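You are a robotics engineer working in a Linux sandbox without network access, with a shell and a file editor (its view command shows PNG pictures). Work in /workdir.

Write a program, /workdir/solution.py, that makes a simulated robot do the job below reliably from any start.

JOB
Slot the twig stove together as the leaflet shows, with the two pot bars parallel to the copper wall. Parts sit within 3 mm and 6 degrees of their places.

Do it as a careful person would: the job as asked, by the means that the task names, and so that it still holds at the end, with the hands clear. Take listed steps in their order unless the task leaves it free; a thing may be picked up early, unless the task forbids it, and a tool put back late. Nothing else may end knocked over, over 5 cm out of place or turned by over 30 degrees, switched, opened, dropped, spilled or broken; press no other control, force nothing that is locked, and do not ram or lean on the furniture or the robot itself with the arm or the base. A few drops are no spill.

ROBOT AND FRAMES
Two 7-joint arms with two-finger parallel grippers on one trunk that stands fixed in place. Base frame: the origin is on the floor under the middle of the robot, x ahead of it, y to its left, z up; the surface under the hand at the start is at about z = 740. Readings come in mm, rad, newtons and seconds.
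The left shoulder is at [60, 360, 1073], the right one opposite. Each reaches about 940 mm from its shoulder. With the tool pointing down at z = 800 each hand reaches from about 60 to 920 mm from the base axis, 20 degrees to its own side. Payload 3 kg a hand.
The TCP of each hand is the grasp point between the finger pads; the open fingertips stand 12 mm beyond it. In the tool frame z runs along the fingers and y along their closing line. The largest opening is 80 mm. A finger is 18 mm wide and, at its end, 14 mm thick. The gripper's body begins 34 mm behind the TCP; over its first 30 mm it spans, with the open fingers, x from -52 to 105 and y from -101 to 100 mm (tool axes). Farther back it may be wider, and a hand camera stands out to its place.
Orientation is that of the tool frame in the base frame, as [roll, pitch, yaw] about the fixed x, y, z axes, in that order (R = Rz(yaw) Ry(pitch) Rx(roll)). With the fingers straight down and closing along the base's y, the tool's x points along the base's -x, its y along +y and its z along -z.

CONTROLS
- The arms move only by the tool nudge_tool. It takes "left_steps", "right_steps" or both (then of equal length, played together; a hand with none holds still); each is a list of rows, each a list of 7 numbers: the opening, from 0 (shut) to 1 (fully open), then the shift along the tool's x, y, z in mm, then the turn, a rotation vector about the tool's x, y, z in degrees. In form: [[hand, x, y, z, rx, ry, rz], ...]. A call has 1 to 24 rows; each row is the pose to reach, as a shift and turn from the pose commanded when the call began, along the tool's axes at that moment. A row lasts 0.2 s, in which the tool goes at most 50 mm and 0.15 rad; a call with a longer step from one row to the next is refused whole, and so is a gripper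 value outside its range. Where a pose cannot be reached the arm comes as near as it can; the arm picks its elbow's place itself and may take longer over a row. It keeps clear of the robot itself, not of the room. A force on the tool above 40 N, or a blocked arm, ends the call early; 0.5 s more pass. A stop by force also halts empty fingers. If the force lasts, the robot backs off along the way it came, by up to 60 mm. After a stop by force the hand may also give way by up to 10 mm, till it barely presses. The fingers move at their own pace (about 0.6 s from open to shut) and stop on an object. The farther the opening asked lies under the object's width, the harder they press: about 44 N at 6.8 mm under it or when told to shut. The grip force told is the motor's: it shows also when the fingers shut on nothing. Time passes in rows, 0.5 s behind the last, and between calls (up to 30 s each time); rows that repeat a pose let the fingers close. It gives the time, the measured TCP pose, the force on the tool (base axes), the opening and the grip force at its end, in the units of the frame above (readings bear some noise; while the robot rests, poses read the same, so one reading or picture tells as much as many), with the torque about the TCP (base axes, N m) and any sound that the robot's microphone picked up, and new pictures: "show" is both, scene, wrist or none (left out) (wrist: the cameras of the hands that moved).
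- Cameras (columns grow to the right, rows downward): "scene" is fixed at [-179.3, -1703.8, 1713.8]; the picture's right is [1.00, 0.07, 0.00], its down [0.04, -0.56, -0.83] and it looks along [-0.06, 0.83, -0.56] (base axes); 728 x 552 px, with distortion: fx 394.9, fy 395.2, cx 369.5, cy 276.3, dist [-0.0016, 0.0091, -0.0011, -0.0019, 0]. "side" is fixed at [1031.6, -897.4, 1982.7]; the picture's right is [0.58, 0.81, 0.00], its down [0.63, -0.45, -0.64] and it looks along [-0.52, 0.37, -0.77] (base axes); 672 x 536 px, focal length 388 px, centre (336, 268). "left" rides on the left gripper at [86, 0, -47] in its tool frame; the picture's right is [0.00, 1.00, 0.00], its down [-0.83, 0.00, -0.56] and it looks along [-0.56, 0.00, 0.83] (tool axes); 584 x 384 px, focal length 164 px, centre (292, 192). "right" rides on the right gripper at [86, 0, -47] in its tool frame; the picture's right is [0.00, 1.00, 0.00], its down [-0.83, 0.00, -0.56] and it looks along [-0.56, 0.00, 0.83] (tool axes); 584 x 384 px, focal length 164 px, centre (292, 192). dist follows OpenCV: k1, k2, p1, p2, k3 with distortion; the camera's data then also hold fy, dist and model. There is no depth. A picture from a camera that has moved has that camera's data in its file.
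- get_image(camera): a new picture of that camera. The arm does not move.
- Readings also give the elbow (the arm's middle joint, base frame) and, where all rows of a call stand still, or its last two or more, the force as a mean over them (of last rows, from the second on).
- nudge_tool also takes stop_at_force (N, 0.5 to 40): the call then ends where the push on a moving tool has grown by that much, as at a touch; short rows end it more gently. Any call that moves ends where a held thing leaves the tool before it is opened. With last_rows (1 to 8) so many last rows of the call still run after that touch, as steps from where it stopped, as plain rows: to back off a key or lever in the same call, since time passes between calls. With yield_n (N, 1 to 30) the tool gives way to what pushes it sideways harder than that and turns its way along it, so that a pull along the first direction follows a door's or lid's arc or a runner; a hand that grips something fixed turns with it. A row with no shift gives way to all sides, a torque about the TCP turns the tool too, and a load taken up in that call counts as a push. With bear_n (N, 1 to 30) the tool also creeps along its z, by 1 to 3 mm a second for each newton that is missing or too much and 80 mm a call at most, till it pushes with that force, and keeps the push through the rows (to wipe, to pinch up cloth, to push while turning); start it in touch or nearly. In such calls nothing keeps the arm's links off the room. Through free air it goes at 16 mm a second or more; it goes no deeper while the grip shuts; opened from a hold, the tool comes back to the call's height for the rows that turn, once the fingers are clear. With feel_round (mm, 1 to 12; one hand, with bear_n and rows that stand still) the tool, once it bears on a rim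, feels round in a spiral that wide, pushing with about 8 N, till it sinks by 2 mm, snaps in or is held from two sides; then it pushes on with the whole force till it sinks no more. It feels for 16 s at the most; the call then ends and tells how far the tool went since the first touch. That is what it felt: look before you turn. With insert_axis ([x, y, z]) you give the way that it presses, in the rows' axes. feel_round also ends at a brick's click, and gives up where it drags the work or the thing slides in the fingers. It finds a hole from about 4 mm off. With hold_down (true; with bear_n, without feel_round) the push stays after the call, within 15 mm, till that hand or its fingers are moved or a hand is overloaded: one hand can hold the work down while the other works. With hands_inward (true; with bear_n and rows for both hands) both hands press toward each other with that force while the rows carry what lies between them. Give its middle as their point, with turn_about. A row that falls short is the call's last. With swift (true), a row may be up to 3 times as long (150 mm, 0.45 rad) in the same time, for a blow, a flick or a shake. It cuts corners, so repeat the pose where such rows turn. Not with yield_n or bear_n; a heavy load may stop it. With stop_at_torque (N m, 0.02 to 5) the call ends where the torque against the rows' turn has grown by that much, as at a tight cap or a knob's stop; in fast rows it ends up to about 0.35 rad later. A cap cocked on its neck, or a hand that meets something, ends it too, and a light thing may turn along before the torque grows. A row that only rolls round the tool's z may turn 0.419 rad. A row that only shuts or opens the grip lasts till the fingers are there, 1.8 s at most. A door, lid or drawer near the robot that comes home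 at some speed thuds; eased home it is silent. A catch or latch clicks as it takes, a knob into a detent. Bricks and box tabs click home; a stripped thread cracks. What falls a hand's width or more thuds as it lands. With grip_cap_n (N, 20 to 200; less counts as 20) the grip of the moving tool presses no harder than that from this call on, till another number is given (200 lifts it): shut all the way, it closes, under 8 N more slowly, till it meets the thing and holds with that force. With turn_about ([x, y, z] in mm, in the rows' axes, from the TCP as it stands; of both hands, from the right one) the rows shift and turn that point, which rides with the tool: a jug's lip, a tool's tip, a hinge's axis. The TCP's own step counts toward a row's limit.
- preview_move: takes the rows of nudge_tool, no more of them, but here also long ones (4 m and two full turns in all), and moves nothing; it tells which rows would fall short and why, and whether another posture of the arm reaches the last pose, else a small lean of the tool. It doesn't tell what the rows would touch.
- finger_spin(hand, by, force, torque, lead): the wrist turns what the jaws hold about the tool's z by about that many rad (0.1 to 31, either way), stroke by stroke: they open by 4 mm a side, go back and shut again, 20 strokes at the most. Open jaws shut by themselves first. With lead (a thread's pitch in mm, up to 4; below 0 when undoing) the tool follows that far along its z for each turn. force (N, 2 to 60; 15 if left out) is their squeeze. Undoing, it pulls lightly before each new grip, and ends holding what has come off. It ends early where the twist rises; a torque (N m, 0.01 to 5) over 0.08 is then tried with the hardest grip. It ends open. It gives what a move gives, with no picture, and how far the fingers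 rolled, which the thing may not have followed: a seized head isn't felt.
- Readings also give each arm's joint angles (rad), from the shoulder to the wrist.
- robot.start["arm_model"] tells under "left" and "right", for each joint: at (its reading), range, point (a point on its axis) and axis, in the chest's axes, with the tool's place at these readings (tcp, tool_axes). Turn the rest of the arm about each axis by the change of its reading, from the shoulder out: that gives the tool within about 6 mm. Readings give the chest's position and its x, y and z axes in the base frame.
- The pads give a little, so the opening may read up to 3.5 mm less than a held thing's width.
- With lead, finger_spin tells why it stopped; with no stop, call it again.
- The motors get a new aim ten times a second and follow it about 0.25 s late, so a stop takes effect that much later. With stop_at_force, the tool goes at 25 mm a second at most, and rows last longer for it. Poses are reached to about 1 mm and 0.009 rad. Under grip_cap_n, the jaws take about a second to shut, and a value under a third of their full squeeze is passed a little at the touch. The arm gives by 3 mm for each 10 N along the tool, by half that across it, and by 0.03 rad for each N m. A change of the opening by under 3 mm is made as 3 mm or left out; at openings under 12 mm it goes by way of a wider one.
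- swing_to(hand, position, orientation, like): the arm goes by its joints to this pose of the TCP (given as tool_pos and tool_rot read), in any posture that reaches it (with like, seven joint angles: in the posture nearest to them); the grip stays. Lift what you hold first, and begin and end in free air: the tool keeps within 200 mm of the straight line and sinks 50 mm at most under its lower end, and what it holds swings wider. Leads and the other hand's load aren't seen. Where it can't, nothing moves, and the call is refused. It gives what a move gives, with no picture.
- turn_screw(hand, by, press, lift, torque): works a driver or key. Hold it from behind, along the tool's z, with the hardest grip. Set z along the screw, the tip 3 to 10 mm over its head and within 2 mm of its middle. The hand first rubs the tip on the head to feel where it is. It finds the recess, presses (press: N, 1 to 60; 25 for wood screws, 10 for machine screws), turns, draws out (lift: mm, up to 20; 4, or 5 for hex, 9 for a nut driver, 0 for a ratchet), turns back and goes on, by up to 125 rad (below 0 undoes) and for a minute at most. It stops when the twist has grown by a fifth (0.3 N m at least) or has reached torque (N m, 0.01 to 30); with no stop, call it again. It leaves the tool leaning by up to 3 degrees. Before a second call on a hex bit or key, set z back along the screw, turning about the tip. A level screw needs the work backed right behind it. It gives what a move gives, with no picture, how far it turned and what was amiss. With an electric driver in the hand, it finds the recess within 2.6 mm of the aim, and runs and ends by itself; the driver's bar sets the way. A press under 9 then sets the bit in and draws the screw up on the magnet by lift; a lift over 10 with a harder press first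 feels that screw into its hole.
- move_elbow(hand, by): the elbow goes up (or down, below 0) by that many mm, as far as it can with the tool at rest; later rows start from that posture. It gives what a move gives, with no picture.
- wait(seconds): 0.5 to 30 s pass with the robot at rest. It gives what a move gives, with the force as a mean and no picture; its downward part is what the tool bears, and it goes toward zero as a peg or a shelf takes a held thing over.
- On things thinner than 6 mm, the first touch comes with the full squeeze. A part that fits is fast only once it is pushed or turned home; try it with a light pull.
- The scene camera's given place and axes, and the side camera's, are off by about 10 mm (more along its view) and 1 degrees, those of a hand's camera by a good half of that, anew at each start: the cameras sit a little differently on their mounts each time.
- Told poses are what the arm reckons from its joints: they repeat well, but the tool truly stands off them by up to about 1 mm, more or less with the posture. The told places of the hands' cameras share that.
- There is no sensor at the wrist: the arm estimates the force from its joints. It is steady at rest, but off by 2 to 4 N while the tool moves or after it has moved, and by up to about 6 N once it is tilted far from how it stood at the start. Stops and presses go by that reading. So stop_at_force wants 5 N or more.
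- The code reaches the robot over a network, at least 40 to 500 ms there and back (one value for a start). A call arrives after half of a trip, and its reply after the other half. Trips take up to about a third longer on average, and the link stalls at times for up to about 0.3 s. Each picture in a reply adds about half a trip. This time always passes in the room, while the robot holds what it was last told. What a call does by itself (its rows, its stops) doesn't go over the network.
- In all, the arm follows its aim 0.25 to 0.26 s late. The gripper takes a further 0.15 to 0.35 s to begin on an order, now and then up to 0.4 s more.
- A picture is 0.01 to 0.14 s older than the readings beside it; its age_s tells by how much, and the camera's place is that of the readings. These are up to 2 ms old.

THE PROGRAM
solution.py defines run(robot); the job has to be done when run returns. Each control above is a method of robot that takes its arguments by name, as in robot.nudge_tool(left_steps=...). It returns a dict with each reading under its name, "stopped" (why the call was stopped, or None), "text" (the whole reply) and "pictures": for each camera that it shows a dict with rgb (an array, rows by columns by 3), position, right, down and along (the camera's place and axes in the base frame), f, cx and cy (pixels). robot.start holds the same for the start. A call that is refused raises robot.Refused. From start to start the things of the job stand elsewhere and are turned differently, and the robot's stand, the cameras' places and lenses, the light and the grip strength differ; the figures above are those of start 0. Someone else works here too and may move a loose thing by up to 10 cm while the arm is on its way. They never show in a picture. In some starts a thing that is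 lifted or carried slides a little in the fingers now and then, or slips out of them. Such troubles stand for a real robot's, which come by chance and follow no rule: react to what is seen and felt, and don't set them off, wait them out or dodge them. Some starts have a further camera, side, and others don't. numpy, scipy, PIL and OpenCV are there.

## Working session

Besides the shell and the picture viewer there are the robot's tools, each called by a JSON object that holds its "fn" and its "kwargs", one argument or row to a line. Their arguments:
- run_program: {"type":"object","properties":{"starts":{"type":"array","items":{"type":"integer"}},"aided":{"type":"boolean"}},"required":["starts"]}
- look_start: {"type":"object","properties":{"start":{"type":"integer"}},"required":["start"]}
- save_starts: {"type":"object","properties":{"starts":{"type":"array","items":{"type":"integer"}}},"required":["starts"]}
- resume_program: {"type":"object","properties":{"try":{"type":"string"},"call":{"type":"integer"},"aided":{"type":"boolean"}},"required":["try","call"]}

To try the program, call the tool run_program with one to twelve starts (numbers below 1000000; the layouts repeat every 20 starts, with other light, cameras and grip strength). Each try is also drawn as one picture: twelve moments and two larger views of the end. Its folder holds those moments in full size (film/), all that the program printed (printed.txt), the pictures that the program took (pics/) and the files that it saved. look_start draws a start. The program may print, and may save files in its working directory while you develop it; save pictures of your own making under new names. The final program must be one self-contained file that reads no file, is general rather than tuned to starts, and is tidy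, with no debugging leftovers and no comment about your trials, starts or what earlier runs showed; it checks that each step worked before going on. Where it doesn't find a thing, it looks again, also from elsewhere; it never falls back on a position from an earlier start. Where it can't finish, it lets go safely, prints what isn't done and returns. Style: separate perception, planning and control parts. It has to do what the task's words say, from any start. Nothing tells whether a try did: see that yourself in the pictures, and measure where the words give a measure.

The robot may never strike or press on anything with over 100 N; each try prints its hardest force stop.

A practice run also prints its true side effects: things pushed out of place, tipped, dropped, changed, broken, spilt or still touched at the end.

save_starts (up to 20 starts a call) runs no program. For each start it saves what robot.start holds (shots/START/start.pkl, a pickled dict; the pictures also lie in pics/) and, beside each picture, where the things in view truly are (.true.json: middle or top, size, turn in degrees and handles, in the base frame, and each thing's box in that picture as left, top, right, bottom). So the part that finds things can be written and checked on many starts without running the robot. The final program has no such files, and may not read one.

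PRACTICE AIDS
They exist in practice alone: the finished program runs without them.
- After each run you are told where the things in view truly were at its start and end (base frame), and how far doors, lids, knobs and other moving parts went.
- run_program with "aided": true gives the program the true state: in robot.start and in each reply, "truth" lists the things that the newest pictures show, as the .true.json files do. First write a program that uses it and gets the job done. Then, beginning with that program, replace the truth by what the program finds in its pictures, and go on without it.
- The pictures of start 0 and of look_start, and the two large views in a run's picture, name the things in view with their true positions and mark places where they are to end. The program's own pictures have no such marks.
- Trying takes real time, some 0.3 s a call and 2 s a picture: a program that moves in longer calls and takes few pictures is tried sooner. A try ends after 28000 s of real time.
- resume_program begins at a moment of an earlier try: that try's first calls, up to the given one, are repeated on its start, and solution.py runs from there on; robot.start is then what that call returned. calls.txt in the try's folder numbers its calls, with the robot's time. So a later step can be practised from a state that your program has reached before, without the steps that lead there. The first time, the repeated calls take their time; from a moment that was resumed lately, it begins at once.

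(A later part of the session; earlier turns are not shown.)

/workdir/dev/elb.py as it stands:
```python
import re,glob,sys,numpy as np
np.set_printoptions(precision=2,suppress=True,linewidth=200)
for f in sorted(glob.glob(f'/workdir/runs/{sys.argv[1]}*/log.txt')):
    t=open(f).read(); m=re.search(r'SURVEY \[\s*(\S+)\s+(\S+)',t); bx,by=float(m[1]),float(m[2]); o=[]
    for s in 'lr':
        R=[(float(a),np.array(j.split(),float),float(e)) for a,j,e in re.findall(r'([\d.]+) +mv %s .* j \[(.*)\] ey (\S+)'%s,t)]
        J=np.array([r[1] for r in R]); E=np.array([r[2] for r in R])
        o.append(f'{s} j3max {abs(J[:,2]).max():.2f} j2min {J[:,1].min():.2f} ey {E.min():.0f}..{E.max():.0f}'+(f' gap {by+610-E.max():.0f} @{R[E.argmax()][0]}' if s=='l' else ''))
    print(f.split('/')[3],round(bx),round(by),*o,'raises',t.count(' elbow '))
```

{"fn": "run_program", "kwargs": {
  "starts": [42,43,44,45,46,47,48,49,50,51,52,53],
  "aided": true
}}

```text
start 42: the program ran to its end; ended at 498 s after 268 calls; force stops 0; side effects: none; picture: runs/016_start42/film.png
truly, at the start (base frame, mm): black fire basket middle [755.0, 63.0, 766.0], turned -171.0 degrees; grooved corner post middle [634.0, -205.0, 805.0], turned -90.0 degrees; grooved corner post middle [634.0, -265.0, 805.0], turned -90.0 degrees; grooved corner post middle [634.0, -325.0, 805.0], turned -90.0 degrees; grooved corner post middle [634.0, -385.0, 805.0], turned -90.0 degrees; vented stove wall middle [640.0, 210.0, 790.0], turned -90.0 degrees; vented stove wall middle [705.0, 210.0, 790.0], turned -90.0 degrees; vented stove wall middle [770.0, 210.0, 790.0], turned -90.0 degrees; copper feed wall middle [834.0, 210.0, 790.0], turned -90.0 degrees; black top frame middle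 [779.0, -245.0, 758.0], turned -90.0 degrees; pot bar middle [779.0, -355.0, 761.0], turned 0.0 degrees; pot bar middle [779.0, -410.0, 761.0], turned 0.0 degrees; twig stove board middle [729.0, -70.0, 751.0], turned -90.0 degrees; square ash pan middle [754.0, -70.0, 765.0], turned -90.0 degrees
truly, at the end (base frame, mm): black fire basket middle [754.0, -70.0, 778.0], turned 112.0 degrees; grooved corner post middle [700.0, -124.0, 817.0], turned -90.0 degrees; grooved corner post middle [700.0, -16.0, 817.0], turned -90.0 degrees; grooved corner post middle [808.0, -16.0, 817.0], turned -180.0 degrees; grooved corner post middle [808.0, -124.0, 817.0], turned -180.0 degrees; vented stove wall middle [808.0, -70.0, 822.0], turned -90.0 degrees; vented stove wall middle [753.0, -123.0, 822.0], turned 0.0 degrees; vented stove wall middle [754.0, -16.0, 822.0], turned 0.0 degrees; copper feed wall middle [700.0, -69.0, 822.0], turned -90.0 degrees; black top frame middle [754.0, -70.0, 873.0], turned -90.0 degrees; pot bar middle [776.0, -69.0, 879.0], turned 90.0 degrees; pot bar middle [732.0, -69.0, 879.0], turned 90.0 degrees
The stove is assembled.

start 43: the program ran to its end; ended at 516 s after 265 calls; force stops 0; side effects: none; picture: runs/016_start43/film.png
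truly, at the start (base frame, mm): black fire basket middle [610.0, -10.0, 766.0], turned 54.0 degrees; grooved corner post middle [634.0, -105.0, 805.0], turned -90.0 degrees; grooved corner post middle [634.0, -165.0, 805.0], turned -90.0 degrees; grooved corner post middle [634.0, -225.0, 805.0], turned -90.0 degrees; grooved corner post middle [634.0, -285.0, 805.0], turned -90.0 degrees; vented stove wall middle [640.0, 310.0, 790.0], turned -90.0 degrees; vented stove wall middle [705.0, 310.0, 790.0], turned -90.0 degrees; vented stove wall middle [770.0, 310.0, 790.0], turned -90.0 degrees; copper feed wall middle [834.0, 310.0, 790.0], turned -90.0 degrees; black top frame middle [747.0, -156.0, 758.0], turned 70.0 degrees; pot bar middle [779.0, -255.0, 761.0], turned 0.0 degrees; pot bar middle [779.0, -310.0, 761.0], turned 0.0 degrees; twig stove board middle [729.0, 30.0, 751.0], turned -90.0 degrees; square ash pan middle [754.0, 30.0, 765.0], turned -90.0 degrees
truly, at the end (base frame, mm): black fire basket middle [755.0, 30.0, 778.0], turned 149.0 degrees; grooved corner post middle [808.0, 84.0, 817.0], turned 0.0 degrees; grooved corner post middle [700.0, 84.0, 817.0], turned 180.0 degrees; grooved corner post middle [700.0, -24.0, 817.0], turned -90.0 degrees; grooved corner post middle [808.0, -24.0, 817.0], turned -180.0 degrees; vented stove wall middle [808.0, 29.0, 822.0], turned -90.0 degrees; vented stove wall middle [754.0, -24.0, 822.0], turned 0.0 degrees; vented stove wall middle [754.0, 84.0, 822.0], turned 0.0 degrees; copper feed wall middle [700.0, 30.0, 822.0], turned -90.0 degrees; black top frame middle [753.0, 30.0, 872.0], turned 90.0 degrees; pot bar middle [775.0, 30.0, 878.0], turned 90.0 degrees; pot bar middle [732.0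, 30.0, 878.0], turned 90.0 degrees
The stove is assembled.

start 44: the program ran to its end; ended at 579 s after 272 calls; force stops 0; side effects: none; picture: runs/016_start44/film.png
truly, at the start (base frame, mm): black fire basket middle [616.0, 83.0, 766.0], turned 121.0 degrees; grooved corner post middle [484.0, -205.0, 805.0], turned -90.0 degrees; grooved corner post middle [484.0, -265.0, 805.0], turned -90.0 degrees; grooved corner post middle [484.0, -325.0, 805.0], turned -90.0 degrees; grooved corner post middle [484.0, -385.0, 805.0], turned -90.0 degrees; vented stove wall middle [490.0, 210.0, 790.0], turned -90.0 degrees; vented stove wall middle [555.0, 210.0, 790.0], turned -90.0 degrees; vented stove wall middle [620.0, 210.0, 790.0], turned -90.0 degrees; copper feed wall middle [684.0, 210.0, 790.0], turned -90.0 degrees; black top frame middle [629.0, -245.0, 758.0], turned -90.0 degrees; pot bar middle [629.0, -355.0, 761.0], turned 0.0 degrees; pot bar middle [629.0, -410.0, 761.0], turned 0.0 degrees; square ash pan middle [604.0, -70.0, 765.0], turned -90.0 degrees; twig stove board middle [579.0, -70.0, 751.0], turned -90.0 degrees; twig stove leaflet middle [883.0, -56.0, 873.0], turned -78.0 degrees
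truly, at the end (base frame, mm): black fire basket middle [604.0, -70.0, 778.0], turned -166.0 degrees; grooved corner post middle [658.0, -124.0, 817.0], turned -90.0 degrees; grooved corner post middle [658.0, -16.0, 817.0], turned -90.0 degrees; grooved corner post middle [550.0, -124.0, 817.0], turned -90.0 degrees; grooved corner post middle [550.0, -16.0, 817.0], turned -90.0 degrees; vented stove wall middle [604.0, -15.0, 822.0], turned 0.0 degrees; vented stove wall middle [604.0, -124.0, 822.0], turned 0.0 degrees; vented stove wall middle [658.0, -70.0, 822.0], turned -90.0 degrees; copper feed wall middle [550.0, -69.0, 822.0], turned -90.0 degrees; black top frame middle [603.0, -69.0, 872.0], turned -90.0 degrees; pot bar middle [582.0, -69.0, 878.0], turned 90.0 degrees; pot bar middle [625.0, -70.0, 878.0], turned 90.0 degrees; teal pack towel middle [616.0, -812.0, 761.0], its own corners [[712.0, -731.0, 741.0], [686.0, -805.0, 741.0], [575.0, -914.0, 758.0], [632.0, -741.0, 747.0]], 22% lying open
The stove is assembled.

start 45: the program ran to its end; ended at 544 s after 264 calls; force stops 0; side effects: none; picture: runs/016_start45/film.png
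truly, at the start (base frame, mm): black fire basket middle [468.0, 182.0, 764.0], turned 103.0 degrees; grooved corner post middle [534.0, -55.0, 805.0], turned -90.0 degrees; grooved corner post middle [534.0, -115.0, 805.0], turned -90.0 degrees; grooved corner post middle [534.0, -175.0, 805.0], turned -90.0 degrees; grooved corner post middle [534.0, -235.0, 805.0], turned -90.0 degrees; vented stove wall middle [540.0, 360.0, 790.0], turned -90.0 degrees; vented stove wall middle [605.0, 360.0, 790.0], turned -90.0 degrees; vented stove wall middle [670.0, 360.0, 790.0], turned -90.0 degrees; copper feed wall middle [734.0, 360.0, 790.0], turned -90.0 degrees; black top frame middle [684.0, -73.0, 758.0], turned -179.0 degrees; pot bar middle [679.0, -205.0, 761.0], turned 0.0 degrees; pot bar middle [679.0, -260.0, 761.0], turned 0.0 degrees; square ash pan middle [654.0, 80.0, 765.0], turned -90.0 degrees; twig stove board middle [629.0, 80.0, 751.0], turned -90.0 degrees; twig stove leaflet middle [921.0, 16.0, 873.0], turned -85.0 degrees
truly, at the end (base frame, mm): black fire basket middle [654.0, 79.0, 778.0], turned 132.0 degrees; grooved corner post middle [708.0, 26.0, 817.0], turned -90.0 degrees; grooved corner post middle [600.0, 26.0, 817.0], turned -90.0 degrees; grooved corner post middle [600.0, 134.0, 817.0], turned -90.0 degrees; grooved corner post middle [708.0, 134.0, 817.0], turned 90.0 degrees; vented stove wall middle [654.0, 134.0, 822.0], turned 0.0 degrees; vented stove wall middle [654.0, 26.0, 822.0], turned 0.0 degrees; vented stove wall middle [708.0, 79.0, 822.0], turned -90.0 degrees; copper feed wall middle [600.0, 81.0, 822.0], turned -90.0 degrees; black top frame middle [653.0, 81.0, 872.0], turned -90.0 degrees; pot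 bar middle [676.0, 80.0, 878.0], turned 90.0 degrees; pot bar middle [631.0, 81.0, 878.0], turned 90.0 degrees
The stove is assembled.

start 46: the program ran to its end; ended at 578 s after 271 calls; force stops 0; side effects: none; picture: runs/016_start46/film.png
truly, at the start (base frame, mm): black fire basket middle [628.0, 181.0, 766.0], turned -102.0 degrees; grooved corner post middle [534.0, -105.0, 805.0], turned -90.0 degrees; grooved corner post middle [534.0, -165.0, 805.0], turned -90.0 degrees; grooved corner post middle [534.0, -225.0, 805.0], turned -90.0 degrees; grooved corner post middle [534.0, -285.0, 805.0], turned -90.0 degrees; vented stove wall middle [540.0, 310.0, 790.0], turned -90.0 degrees; vented stove wall middle [605.0, 310.0, 790.0], turned -90.0 degrees; vented stove wall middle [670.0, 310.0, 790.0], turned -90.0 degrees; copper feed wall middle [734.0, 310.0, 790.0], turned -90.0 degrees; black top frame middle [667.0, -139.0, 758.0], turned -80.0 degrees; pot bar middle [679.0, -255.0, 761.0], turned 0.0 degrees; pot bar middle [679.0, -310.0, 761.0], turned 0.0 degrees; square ash pan middle [654.0, 30.0, 765.0], turned -90.0 degrees; twig stove board middle [629.0, 30.0, 751.0], turned -90.0 degrees; twig stove leaflet middle [914.0, -74.0, 873.0], turned -87.0 degrees
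truly, at the end (base frame, mm): black fire basket middle [654.0, 30.0, 778.0], turned -4.0 degrees; grooved corner post middle [708.0, -24.0, 817.0], turned -90.0 degrees; grooved corner post middle [600.0, -24.0, 817.0], turned -90.0 degrees; grooved corner post middle [600.0, 84.0, 817.0], turned -90.0 degrees; grooved corner post middle [708.0, 84.0, 817.0], turned 90.0 degrees; vented stove wall middle [654.0, 84.0, 822.0], turned -1.0 degrees; vented stove wall middle [654.0, -23.0, 822.0], turned 0.0 degrees; vented stove wall middle [708.0, 30.0, 822.0], turned -90.0 degrees; copper feed wall middle [600.0, 31.0, 822.0], turned -90.0 degrees; black top frame middle [653.0, 30.0, 872.0], turned -90.0 degrees; pot bar middle [675.0, 31.0, 878.0], turned 90.0 degrees; pot bar middle [632.0, 31.0, 878.0], turned 90.0 degrees
The stove is assembled.

start 47: the program ran to its end; ended at 480 s after 263 calls; force stops 0; side effects: none; picture: runs/016_start47/film.png
truly, at the start (base frame, mm): black fire basket middle [524.0, -70.0, 765.0], turned -132.0 degrees; grooved corner post middle [584.0, -155.0, 805.0], turned -90.0 degrees; grooved corner post middle [584.0, -215.0, 805.0], turned -90.0 degrees; grooved corner post middle [584.0, -275.0, 805.0], turned -90.0 degrees; grooved corner post middle [584.0, -335.0, 805.0], turned -90.0 degrees; vented stove wall middle [590.0, 260.0, 790.0], turned -90.0 degrees; vented stove wall middle [655.0, 260.0, 790.0], turned -90.0 degrees; vented stove wall middle [720.0, 260.0, 790.0], turned -90.0 degrees; copper feed wall middle [784.0, 260.0, 790.0], turned -90.0 degrees; black top frame middle [729.0, -195.0, 758.0], turned -90.0 degrees; pot bar middle [729.0, -305.0, 761.0], turned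 0.0 degrees; pot bar middle [729.0, -360.0, 761.0], turned 0.0 degrees; square ash pan middle [704.0, -20.0, 765.0], turned -90.0 degrees; twig stove board middle [679.0, -20.0, 751.0], turned -90.0 degrees
truly, at the end (base frame, mm): black fire basket middle [704.0, -20.0, 778.0], turned 180.0 degrees; grooved corner post middle [758.0, -74.0, 817.0], turned -90.0 degrees; grooved corner post middle [650.0, -74.0, 817.0], turned -90.0 degrees; grooved corner post middle [650.0, 34.0, 817.0], turned -90.0 degrees; grooved corner post middle [758.0, 34.0, 817.0], turned -180.0 degrees; vented stove wall middle [758.0, -20.0, 822.0], turned -90.0 degrees; vented stove wall middle [703.0, -73.0, 822.0], turned 0.0 degrees; vented stove wall middle [704.0, 34.0, 822.0], turned 0.0 degrees; copper feed wall middle [650.0, -19.0, 822.0], turned -90.0 degrees; black top frame middle [703.0, -20.0, 872.0], turned -90.0 degrees; pot bar middle [725.0, -19.0, 878.0], turned 90.0 degrees; pot bar middle [681.0, -20.0, 878.0], turned 90.0 degrees
The stove is assembled.

start 48: the program ran to its end; ended at 506 s after 266 calls; force stops 0; side effects: none; picture: runs/016_start48/film.png
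truly, at the start (base frame, mm): black fire basket middle [486.0, 201.0, 766.0], turned -33.0 degrees; grooved corner post middle [534.0, -55.0, 805.0], turned -90.0 degrees; grooved corner post middle [534.0, -115.0, 805.0], turned -90.0 degrees; grooved corner post middle [534.0, -175.0, 805.0], turned -90.0 degrees; grooved corner post middle [534.0, -235.0, 805.0], turned -90.0 degrees; vented stove wall middle [540.0, 360.0, 790.0], turned -90.0 degrees; vented stove wall middle [605.0, 360.0, 790.0], turned -90.0 degrees; vented stove wall middle [670.0, 360.0, 790.0], turned -90.0 degrees; copper feed wall middle [734.0, 360.0, 790.0], turned -90.0 degrees; black top frame middle [655.0, -98.0, 758.0], turned 48.0 degrees; pot bar middle [679.0, -205.0, 761.0], turned 0.0 degrees; pot bar middle [679.0, -260.0, 761.0], turned 0.0 degrees; square ash pan middle [654.0, 80.0, 765.0], turned -90.0 degrees; twig stove board middle [629.0, 80.0, 751.0], turned -90.0 degrees; twig stove leaflet middle [925.0, 95.0, 873.0], turned -97.0 degrees
truly, at the end (base frame, mm): black fire basket middle [654.0, 80.0, 778.0], turned -14.0 degrees; grooved corner post middle [708.0, 26.0, 817.0], turned -90.0 degrees; grooved corner post middle [600.0, 26.0, 817.0], turned -90.0 degrees; grooved corner post middle [600.0, 134.0, 817.0], turned -90.0 degrees; grooved corner post middle [708.0, 134.0, 817.0], turned -180.0 degrees; vented stove wall middle [654.0, 134.0, 822.0], turned 0.0 degrees; vented stove wall middle [653.0, 26.0, 822.0], turned 0.0 degrees; vented stove wall middle [708.0, 80.0, 822.0], turned -90.0 degrees; copper feed wall middle [600.0, 81.0, 822.0], turned -90.0 degrees; black top frame middle [653.0, 80.0, 872.0], turned 90.0 degrees; pot bar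 middle [676.0, 81.0, 878.0], turned 90.0 degrees; pot bar middle [632.0, 81.0, 878.0], turned 90.0 degrees
The stove is assembled.

start 49: the program ran to its end; ended at 491 s after 276 calls; force stops 0; side effects: none; picture: runs/016_start49/film.png
truly, at the start (base frame, mm): black fire basket middle [525.0, 6.0, 766.0], turned 84.0 degrees; grooved corner post middle [584.0, -205.0, 805.0], turned -90.0 degrees; grooved corner post middle [584.0, -265.0, 805.0], turned -90.0 degrees; grooved corner post middle [584.0, -325.0, 805.0], turned -90.0 degrees; grooved corner post middle [584.0, -385.0, 805.0], turned -90.0 degrees; vented stove wall middle [590.0, 210.0, 790.0], turned -90.0 degrees; vented stove wall middle [655.0, 210.0, 790.0], turned -90.0 degrees; vented stove wall middle [720.0, 210.0, 790.0], turned -90.0 degrees; copper feed wall middle [784.0, 210.0, 790.0], turned -90.0 degrees; black top frame middle [729.0, -245.0, 758.0], turned -90.0 degrees; pot bar middle [729.0, -355.0, 761.0], turned 0.0 degrees; pot bar middle [729.0, -410.0, 761.0], turned 0.0 degrees; square ash pan middle [704.0, -70.0, 765.0], turned -90.0 degrees; twig stove board middle [679.0, -70.0, 751.0], turned -90.0 degrees; twig stove leaflet middle [962.0, -175.0, 873.0], turned -95.0 degrees
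truly, at the end (base frame, mm): black fire basket middle [704.0, -70.0, 778.0], turned 166.0 degrees; grooved corner post middle [758.0, -124.0, 817.0], turned -90.0 degrees; grooved corner post middle [650.0, -124.0, 817.0], turned -90.0 degrees; grooved corner post middle [650.0, -16.0, 817.0], turned -90.0 degrees; grooved corner post middle [758.0, -16.0, 817.0], turned -180.0 degrees; vented stove wall middle [703.0, -16.0, 822.0], turned 0.0 degrees; vented stove wall middle [758.0, -70.0, 822.0], turned -90.0 degrees; vented stove wall middle [704.0, -124.0, 822.0], turned 0.0 degrees; copper feed wall middle [650.0, -70.0, 822.0], turned -90.0 degrees; black top frame middle [703.0, -70.0, 872.0], turned -90.0 degrees; pot bar middle [725.0, -69.0, 878.0], turned 90.0 degrees; pot bar middle [682.0, -70.0, 878.0], turned 90.0 degrees
The stove is assembled.

start 50: the program ran to its end; ended at 457 s after 262 calls; force stops 0; side effects: none; picture: runs/016_start50/film.png
truly, at the start (base frame, mm): black fire basket middle [676.0, 195.0, 766.0], turned -172.0 degrees; grooved corner post middle [584.0, -105.0, 805.0], turned -90.0 degrees; grooved corner post middle [584.0, -165.0, 805.0], turned -90.0 degrees; grooved corner post middle [584.0, -225.0, 805.0], turned -90.0 degrees; grooved corner post middle [584.0, -285.0, 805.0], turned -90.0 degrees; vented stove wall middle [590.0, 310.0, 790.0], turned -90.0 degrees; vented stove wall middle [655.0, 310.0, 790.0], turned -90.0 degrees; vented stove wall middle [720.0, 310.0, 790.0], turned -90.0 degrees; copper feed wall middle [784.0, 310.0, 790.0], turned -90.0 degrees; black top frame middle [729.0, -145.0, 758.0], turned -90.0 degrees; pot bar middle [729.0, -255.0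, 761.0], turned 0.0 degrees; pot bar middle [729.0, -310.0, 761.0], turned 0.0 degrees; square ash pan middle [704.0, 30.0, 765.0], turned -90.0 degrees; twig stove board middle [679.0, 30.0, 751.0], turned -90.0 degrees
truly, at the end (base frame, mm): black fire basket middle [704.0, 30.0, 778.0], turned -70.0 degrees; grooved corner post middle [650.0, 85.0, 817.0], turned -90.0 degrees; grooved corner post middle [650.0, -24.0, 817.0], turned -90.0 degrees; grooved corner post middle [758.0, 84.0, 817.0], turned -180.0 degrees; grooved corner post middle [758.0, -24.0, 817.0], turned -180.0 degrees; vented stove wall middle [704.0, 84.0, 822.0], turned 0.0 degrees; vented stove wall middle [758.0, 30.0, 822.0], turned -90.0 degrees; vented stove wall middle [704.0, -23.0, 822.0], turned 0.0 degrees; copper feed wall middle [650.0, 30.0, 822.0], turned -90.0 degrees; black top frame middle [703.0, 30.0, 872.0], turned -90.0 degrees; pot bar middle [725.0, 31.0, 879.0], turned 90.0 degrees; pot bar middle [682.0, 30.0, 878.0], turned 90.0 degrees
The stove is assembled.

start 51: the program ran to its end; ended at 536 s after 280 calls; force stops 0; side effects: none; picture: runs/016_start51/film.png
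truly, at the start (base frame, mm): black fire basket middle [590.0, 164.0, 766.0], turned -71.0 degrees; grooved corner post middle [634.0, -105.0, 805.0], turned -90.0 degrees; grooved corner post middle [634.0, -165.0, 805.0], turned -90.0 degrees; grooved corner post middle [634.0, -225.0, 805.0], turned -90.0 degrees; grooved corner post middle [634.0, -285.0, 805.0], turned -90.0 degrees; vented stove wall middle [640.0, 310.0, 790.0], turned -90.0 degrees; vented stove wall middle [705.0, 310.0, 790.0], turned -90.0 degrees; vented stove wall middle [770.0, 310.0, 790.0], turned -90.0 degrees; copper feed wall middle [834.0, 310.0, 790.0], turned -90.0 degrees; black top frame middle [806.0, -146.0, 758.0], turned 99.0 degrees; pot bar middle [779.0, -255.0, 761.0], turned 0.0 degrees; pot bar middle [779.0, -310.0, 761.0], turned 0.0 degrees
truly, at the end (base frame, mm): black fire basket middle [754.0, 30.0, 778.0], turned 71.0 degrees; grooved corner post middle [808.0, 85.0, 817.0], turned 0.0 degrees; grooved corner post middle [700.0, 85.0, 817.0], turned 180.0 degrees; grooved corner post middle [700.0, -24.0, 817.0], turned -90.0 degrees; grooved corner post middle [808.0, -24.0, 817.0], turned -180.0 degrees; vented stove wall middle [808.0, 30.0, 822.0], turned -90.0 degrees; vented stove wall middle [754.0, -24.0, 822.0], turned 0.0 degrees; vented stove wall middle [754.0, 85.0, 822.0], turned 0.0 degrees; copper feed wall middle [700.0, 31.0, 822.0], turned -90.0 degrees; black top frame middle [754.0, 31.0, 873.0], turned 90.0 degrees; pot bar middle [776.0, 31.0, 879.0], turned 90.0 degrees; pot bar middle [732.0, 30.0, 879.0], turned 90.0 degrees
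Setback: the vented wall is not seen where it was
The stove is assembled.

start 52: the program ran to its end; ended at 478 s after 270 calls; force stops 0; side effects: none; picture: runs/016_start52/film.png
truly, at the start (base frame, mm): black fire basket middle [610.0, 61.0, 766.0], turned -122.0 degrees; grooved corner post middle [634.0, -55.0, 805.0], turned -90.0 degrees; grooved corner post middle [634.0, -115.0, 805.0], turned -90.0 degrees; grooved corner post middle [634.0, -175.0, 805.0], turned -90.0 degrees; grooved corner post middle [634.0, -235.0, 805.0], turned -90.0 degrees; vented stove wall middle [640.0, 360.0, 790.0], turned -90.0 degrees; vented stove wall middle [705.0, 360.0, 790.0], turned -90.0 degrees; vented stove wall middle [770.0, 360.0, 790.0], turned -90.0 degrees; copper feed wall middle [834.0, 360.0, 790.0], turned -90.0 degrees; black top frame middle [779.0, -95.0, 758.0], turned -90.0 degrees; pot bar middle [779.0, -205.0, 761.0], turned 0.0 degrees; pot bar middle [779.0, -260.0, 761.0], turned 0.0 degrees
truly, at the end (base frame, mm): black fire basket middle [754.0, 80.0, 778.0], turned -101.0 degrees; grooved corner post middle [808.0, 134.0, 817.0], turned 0.0 degrees; grooved corner post middle [700.0, 26.0, 817.0], turned -90.0 degrees; grooved corner post middle [700.0, 134.0, 817.0], turned 180.0 degrees; grooved corner post middle [808.0, 26.0, 817.0], turned 180.0 degrees; vented stove wall middle [808.0, 80.0, 822.0], turned -90.0 degrees; vented stove wall middle [754.0, 26.0, 822.0], turned 0.0 degrees; vented stove wall middle [754.0, 134.0, 822.0], turned 0.0 degrees; copper feed wall middle [700.0, 81.0, 822.0], turned -90.0 degrees; black top frame middle [754.0, 80.0, 873.0], turned -90.0 degrees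; pot bar middle [775.0, 80.0, 879.0], turned 90.0 degrees; pot bar middle [732.0, 81.0, 879.0], turned 90.0 degrees
The stove is assembled.

start 53: the program ran to its end; ended at 462 s after 277 calls; force stops 0; side effects: none; picture: runs/016_start53/film.png
truly, at the start (base frame, mm): black fire basket middle [678.0, 123.0, 766.0], turned 123.0 degrees; grooved corner post middle [534.0, -155.0, 805.0], turned -90.0 degrees; grooved corner post middle [534.0, -215.0, 805.0], turned -90.0 degrees; grooved corner post middle [534.0, -275.0, 805.0], turned -90.0 degrees; grooved corner post middle [534.0, -335.0, 805.0], turned -90.0 degrees; vented stove wall middle [540.0, 260.0, 790.0], turned -90.0 degrees; vented stove wall middle [605.0, 260.0, 790.0], turned -90.0 degrees; vented stove wall middle [670.0, 260.0, 790.0], turned -90.0 degrees; copper feed wall middle [734.0, 260.0, 790.0], turned -90.0 degrees; black top frame middle [679.0, -195.0, 758.0], turned -90.0 degrees; pot bar middle [679.0, -305.0, 761.0], turned 0.0 degrees; pot bar middle [679.0, -360.0, 761.0], turned 0.0 degrees; twig stove board middle [629.0, -20.0, 751.0], turned -90.0 degrees; square ash pan middle [654.0, -20.0, 765.0], turned -90.0 degrees
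truly, at the end (base frame, mm): black fire basket middle [653.0, -20.0, 778.0], turned -134.0 degrees; grooved corner post middle [708.0, -74.0, 817.0], turned -90.0 degrees; grooved corner post middle [708.0, 34.0, 817.0], turned -90.0 degrees; grooved corner post middle [600.0, -74.0, 817.0], turned -90.0 degrees; grooved corner post middle [600.0, 34.0, 817.0], turned -90.0 degrees; vented stove wall middle [654.0, 34.0, 822.0], turned 0.0 degrees; vented stove wall middle [654.0, -75.0, 822.0], turned 0.0 degrees; vented stove wall middle [708.0, -21.0, 822.0], turned -90.0 degrees; copper feed wall middle [600.0, -20.0, 822.0], turned -90.0 degrees; black top frame middle [653.0, -20.0, 872.0], turned -90.0 degrees; pot bar middle [675.0, -19.0, 878.0], turned 90.0 degrees; pot bar middle [632.0, -20.0, 878.0], turned 90.0 degrees
The stove is assembled.
```

```bash
cd /workdir; python dev/stat.py 016; python dev/elb.py 016; grep -B6 -A3 SETBACK runs/016_start51/log.txt | cut -c1-220; cat dev/sum.py; python dev/sum.py 016 | cut -c1-200 | head -60
```

```text
('board', 'all') 492 [0.7  0.79 0.89] n [ 26. 232.] 016_start44:45 max|d| 
('stove', 'all') 492 [0.   0.75 0.85] n [  0.  247.5] 016_start51:31 max|d| 
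('copper wall', 'held') 15 [0.78 0.8  0.86] n [113. 136.] 016_start42:32 max|d| [0.84 0.27 0.96 0.21 0.51 0.35]
('corner post', 'held') 55 [0.63 0.67 0.77] n [ 81. 106.] 016_start48:10 max|d| [1.4  0.21 1.2  0.15 0.6  0.13]
('fire basket', 'held') 14 [0.59 0.61 0.67] n [36.  66.5] 016_start52:7 max|d| [1.07 0.28 0.51 0.45 1.07 0.  ]
('pot bar', 'held') 28 [0.47 0.68 0.81] n [75.  89.5] 016_start44:43 max|d| [0.6  0.23 2.19 0.2  0.58 0.25]
('top frame', 'held') 13 [0.72 0.76 0.85] n [162. 194.] 016_start51:39 max|d| [0.42 0.49 0.58 0.21 0.3  0.11]
('vented wall', 'held') 39 [0.64 0.73 0.81] n [ 98. 153.] 016_start42:23 max|d| [0.89 0.32 2.09 0.15 1.93 0.29]
('copper wall', 'pick') 12 [0.59 0.67 0.81] n [76.  77.5] 016_start47:30 max|d| [0.47 0.22 0.6  0.24 0.53 0.17]
('corner post', 'pick') 48 [0.67 0.72 0.81] n [48.  68.5] 016_start44:15 max|d| [0.83 0.72 1.24 0.9  0.66 0.61]
('fire basket', 'pick') 24 [0.   0.   0.73] n [ 0. 39.] 016_start42:45 max|d| [3.37 1.33 3.76 1.16 2.32 5.69]
('pot bar', 'pick') 24 [0.52 0.64 0.76] n [24. 68.] 016_start51:44 max|d| [1.09 1.53 2.55 2.86 1.4  0.29]
('top frame', 'pick') 12 [0.94 0.95 0.96] n [158.  172.5] 016_start42:34 max|d| [0.26 0.93 1.21 0.55 0.27 0.11]
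('vented wall', 'pick') 38 [0.01 0.54 0.69] n [64. 76.] 016_start51:31 max|d| [0.83 0.75 2.36 1.65 2.42 1.08]
('copper wall', 'seated') 12 [0.76 0.78 0.88] n [32.  46.5] 016_start47:32 max|d| [0.35 1.16 1.75 0.66 1.55 0.48]
('corner post', 'seated') 48 [0.63 0.64 0.76] n [34.  60.5] 016_start46:18 max|d| [0.83 0.86 2.15 0.51 0.99 0.82]
('fire basket', 'seated') 12 [0.57 0.64 0.77] n [32.  35.5] 016_start46:8 max|d| [1.55 1.37 0.93 2.13 2.79 4.97]
('pot bar', 'seated') 24 [0.8  0.83 0.87] n [71.  86.5] 016_start51:46 max|d| [1.64 0.91 1.91 2.91 2.03 0.36]
('top frame', 'seated') 12 [0.73 0.77 0.82] n [133. 157.] 016_start47:36 max|d| [0.8  1.2  0.53 0.29 0.29 0.32]
('vented wall', 'seated') 36 [0.52 0.67 0.84] n [20. 50.] 016_start52:30 max|d| [0.57 2.7  2.   2.37 1.47 1.41]
016_start42 728 -69 l j3max 0.41 j2min -0.20 ey 152..362 gap 179 @262.0 r j3max 0.51 j2min -0.17 ey -398..-196 raises 2
016_start43 729 30 l j3max 0.44 j2min -0.19 ey 200..402 gap 238 @246.8 r j3max 0.43 j2min -0.20 ey -400..-183 raises 1
016_start44 579 -70 l j3max 0.58 j2min -0.20 ey 166..381 gap 159 @91.7 r j3max 0.29 j2min -0.34 ey -380..-216 raises 2
016_start45 629 80 l j3max 0.66 j2min -0.16 ey 240..427 gap 263 @365.4 r j3max 0.43 j2min -0.21 ey -385..-156 raises 3
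016_start46 629 30 l j3max 0.59 j2min -0.20 ey 200..405 gap 235 @391.6 r j3max 0.43 j2min -0.21 ey -377..-161 raises 2
016_start47 679 -20 l j3max 0.37 j2min -0.20 ey 185..370 gap 220 @216.0 r j3max 0.45 j2min -0.18 ey -391..-200 raises 1
016_start48 628 80 l j3max 0.53 j2min -0.17 ey 234..403 gap 287 @337.2 r j3max 0.41 j2min -0.20 ey -366..-157 raises 3
016_start49 679 -69 l j3max 0.42 j2min -0.20 ey 140..374 gap 167 @90.1 r j3max 0.42 j2min -0.17 ey -389..-221 raises 1
016_start50 679 30 l j3max 0.46 j2min -0.20 ey 205..392 gap 248 @455.4 r j3max 0.59 j2min -0.20 ey -395..-170 raises 1
016_start51 729 29 l j3max 0.41 j2min -0.20 ey 196..397 gap 242 @234.3 r j3max 0.36 j2min -0.20 ey -389..-178 raises 1
016_start52 729 80 l j3max 0.45 j2min -0.16 ey 216..408 gap 282 @259.2 r j3max 0.57 j2min -0.19 ey -413..-146 raises 1
016_start53 629 -20 l j3max 0.47 j2min -0.23 ey 174..394 gap 196 @79.1 r j3max 0.34 j2min -0.19 ey -370..-198 raises 0
 290.5 PLAN vented wall ('left', 0, array([768.3 , 309.23, 748.91,   0.01,   0.01, -89.93]), array([ 0., -0., -0.]))
 297.0   mv l 24   [741.7 308.7 865.3] err [-1.6  -0.48 -0.61] 0.2 w 79.8 F [1.2, -0.4, 0.4] j [-0.12  0.67  0.23  1.66 -0.19  0.83 -1.38] ey 373
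 299.4   mv r 8   [760.9 -91.5 991.6] err [-0.54 -0.11 -0.6 ] 0.2 w 80.1 F [-0.9, 0.7, 0.4] j [ 0.1   0.7   0.29  1.31  0.07  1.08 -1.32] ey -309
 299.4 views 28
 299.4     fit board 0.92/288  | stove 0.82/213 [-0.07 -0.16 -0.45 -0.12 -0.03 -0.06] tools 0.5/0.11 0.9/0.09
 299.4     fit vented wall 0.48/83 [-0.54 -0.2  -1.03 -0.61 -0.69  0.61]
 299.4 SETBACK in pick_up the vented wall is not seen where it was
 305.7   mv r 24   [ 540.4 -347.  1018.7] err [0.32 0.54 1.07] 0.2 w 80.1 F [-1.1, 0.0, 0.8] j [ 0.05 -0.14 -0.03  2.37 -0.    0.91  0.03] ey -360
 307.2   mv r 4   [ 520.2 -370.9 1020.2] err [ 0.2  -0.08  0.2 ] 0.3 w 80.1 F [-1.0, 0.7, 0.7] j [ 0.03 -0.2  -0.05  2.43 -0.01  0.91 -0.01] ey -364
 310.7   mv l 10   [770.3 304.5 921. ] err [-0.28 -0.02  0.3 ] 0.0 w 79.8 F [0.7, -0.7, 1.3] j [-0.21  0.62  0.29  1.64  0.09  0.78 -1.16] ey 388
# summary of a batch: setbacks, searches, slides
import re,glob,sys,numpy as np
np.set_printoptions(precision=1,suppress=True)
for f in sorted(glob.glob(f'/workdir/runs/{sys.argv[1]}*/log.txt')):
    on=False; out=[]; prev=None; n=0
    for l in open(f):
        l=re.sub(' +',' ',l.strip())
        if 'SURVEY' in l:
            on=True
            if float(l.split()[0])>30: out.append(l[:40])
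        if not on: continue
        m=re.match(r'([\d.]+) INHAND (.*?) \[(.*)\] w (.*)',l)
        if 'PLAN' in l: prev=np.zeros(6); n=0
        if m:
            v=np.array(m[3].split(),float); n+=1
            if abs(v-prev).max()>2.5 or n>2: out.append(f'{m[1]} in hand {m[2]} {v}')
            prev=v
        if 'SETBACK' in l or 'FIND' in l or 'DISLODGED' in l or 'SEATED False' in l: out.append(l[:150])
    print(f.split('/')[3],*out,sep='\n   ')
016_start42
016_start43
   326.6 in hand vented wall [-3.4 -0.   0.5  0.1  2.1 -0.1]
016_start44
016_start45
016_start46
016_start47
016_start48
016_start49
   72.0 in hand fire basket [ 0.9  0.6 -0.4  0.8 -0.5 -0.3]
   269.7 in hand vented wall [-3.1 -0.   1.2  0.1  2.7  0. ]
016_start50
016_start51
   299.4 SETBACK in pick_up the vented wall is not seen where it was
   320.6 FIND vented wall True [768.95 309.19 747.3 -0.46 0.22 -89.92]
   320.6 SEATED False vented wall [ 15.81 226.67 -33.54 0.22 0.46 89.94]
   349.0 in hand vented wall [ 0.1 -0.1 -3.2  0.1  0.5 -0.1]
016_start52
016_start53
   321.0 in hand copper wall [-1.6 -0.1 17.2 -0.2 -0.3  0.3]
```

```bash
cd /workdir && rm -rf tmp/src_016 && cp -r src tmp/src_016 && cat dev/ik.py && cat dev/t_elbow.py
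```

```text
# offline model of the arm's own choice of elbow
import sys; sys.path.insert(0,'/workdir/dev')
from t_plan import *
AM=L('/workdir/shots/9/start.pkl')['arm_model']
def fk(side,q):
    m=AM[side]; T=pose((0,0,1073)); P=[];A=[]
    for k in range(7):
        p,a=np.array(m['point'][k]),np.array(m['axis'][k]); P.append(apply(T,p)); A.append(T[:3,:3]@a)
        R=turn(a*np.degrees(q[k]-m['at'][k])); T=T@compose(p-R@p,R)
    T=T@compose(m['tcp'],np.array(m['tool_axes']).T); P,A=np.array(P),np.array(A)
    return T,np.r_[np.cross(A,T[:3,3]-P).T/1000,A.T],P[3]
def track(side,q,path,W=np.ones(7)):
    E=[]
    for G in path:
        for f in (.34,.5,1,1):
            T,J,e=fk(side,q); d=np.r_[(G[:3,3]-T[:3,3])/1000,np.radians(turn_vector(G[:3,:3]@T[:3,:3].T))]
            q=q+f*W*(J.T@np.linalg.solve(J*W@J.T+1e-5*np.eye(6),d))
        E.append(e)
    return q,np.array(E)
if __name__=='__main__':
    for side,a,b in [('left',[0.12,0.2,0.26,2.28,-0.5,0.56,1.32],[-0.562,0.649,0.812,1.885,-0.194,0.733,-1.23]),
      ('right',[-0.43,0.65,0.59,1.92,0.29,0.65,-1.75],[0.61,0.92,-0.18,1.15,-0.2,0.63,0.67]),
      ('right',[0.48,0.8,-0.03,1.33,-0.08,0.84,0.51],[-0.53,0.36,0.7,2.29,0.56,0.58,-1.92]),
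      ('right',[0.07,0.05,0.07,2.47,-0.46,0.59,1.62],[0.43,-0.13,-0.64,2.56,0.26,0.55,-1.17]),
      ('right',[0.01,0.07,0.2,2.33,-0.02,0.75,-1.52],[0.12,0.07,0.1,2.33,-0.02,0.74,1.28])]:
        A,B=fk(side,a)[0],fk(side,b)[0]; print(A[:3,3],B[:3,3],fk(side,b)[2])
        q,E=track(side,np.array(a),route(side,A,B,hand_solid(80),893,40)); print('  ',q,np.array(b),E[-1])
import sys; sys.path.insert(0,'/workdir/dev')
from ik import *
from multiprocessing import Pool
class Fake:
    def __init__(s,k,thr):
        r=L(f'/workdir/shots/{k}/start.pkl'); s.q={a:np.array(r[a+'_joint angles']) for a in SIDES}; s.dev={a:[] for a in SIDES}; s.thr=thr; s.n=0; s.rows=0
    def tool(s,a): return fk(a,s.q[a])[0]
    def solid(s,a): return Posture(a,s.tool(a)).solid(80)
    def follow(s,paths):
        for a,p in paths.items():
            s.q[a],E=track(a,s.q[a],p); s.rows+=len(p); s.dev[a]+=[(e[1],e[1]-Posture(a,t).elbow[1],s.q[a][2]) for e,t in zip(E,p)]
    def raise_elbow(s,a):
        T,J,e=fk(a,s.q[a]); up=Posture(a,T).elbow
        if np.linalg.norm(e-up)>s.thr:
            s.n+=1
            for _ in range(100):
                _,J,e=fk(a,s.q[a]); n=np.linalg.svd(J)[2][-1]*.03
                q=max((s.q[a]+n,s.q[a]-n),key=lambda q:fk(a,q)[2][2]); s.q[a]=track(a,q,[T])[0]
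                if np.linalg.norm(e-up)<10: break
def one(arg):
    k,thr=arg
    j=Job.__new__(Job); j.scene=S=sceneof(k); j.planner=P=Planner(S); j.arms=A=Fake(k,thr); j.carried=None; rng=np.random.default_rng(k)
    for goals in zip(*(P.survey_poses(s,0) for s in SIDES)): A.follow({s:leg(s,A.tool(s),g,40) for s,g in zip(SIDES,goals)})
    if k==1: S.pan=shifted(S.pan,-40*X)
    for seat in sum(leaflet_steps(),[]):
        t=P.next_transfer([seat])
        if rng.random()<.3: j.take_views=lambda *a:[]; S.take_bearings=lambda *a:0; j.look_round(t.part.pose)
        j.travel(t.side,P.viewpoint(t)); j.post_lookout(t); A.follow({t.side:leg(t.side,A.tool(t.side),t.grasp,20)}); j.carried=t
        j.travel(t.side,P.hover_pose(t)); j.carried=None; S.loose.remove(t.part); S.filled.append(seat)
    D={a:np.array(A.dev[a]) for a in SIDES}
    return f"{k} {thr} {S.board[:2,3]} margin {S.board[1,3]+505-D['left'][:,0].max():.0f} "+' '.join(f"dev {D[a][:,1].min():.0f}..{D[a][:,1].max():.0f} j3 {abs(D[a][:,2]).max():.1f}" for a in SIDES)+f' resets {A.n} rows {A.rows}'
if __name__=='__main__':
    for l in Pool(2).imap(one,[(k,thr) for thr in (999,30) for k in (2,18,4,9,19,7,13,15,1,6)]): print(l)
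```

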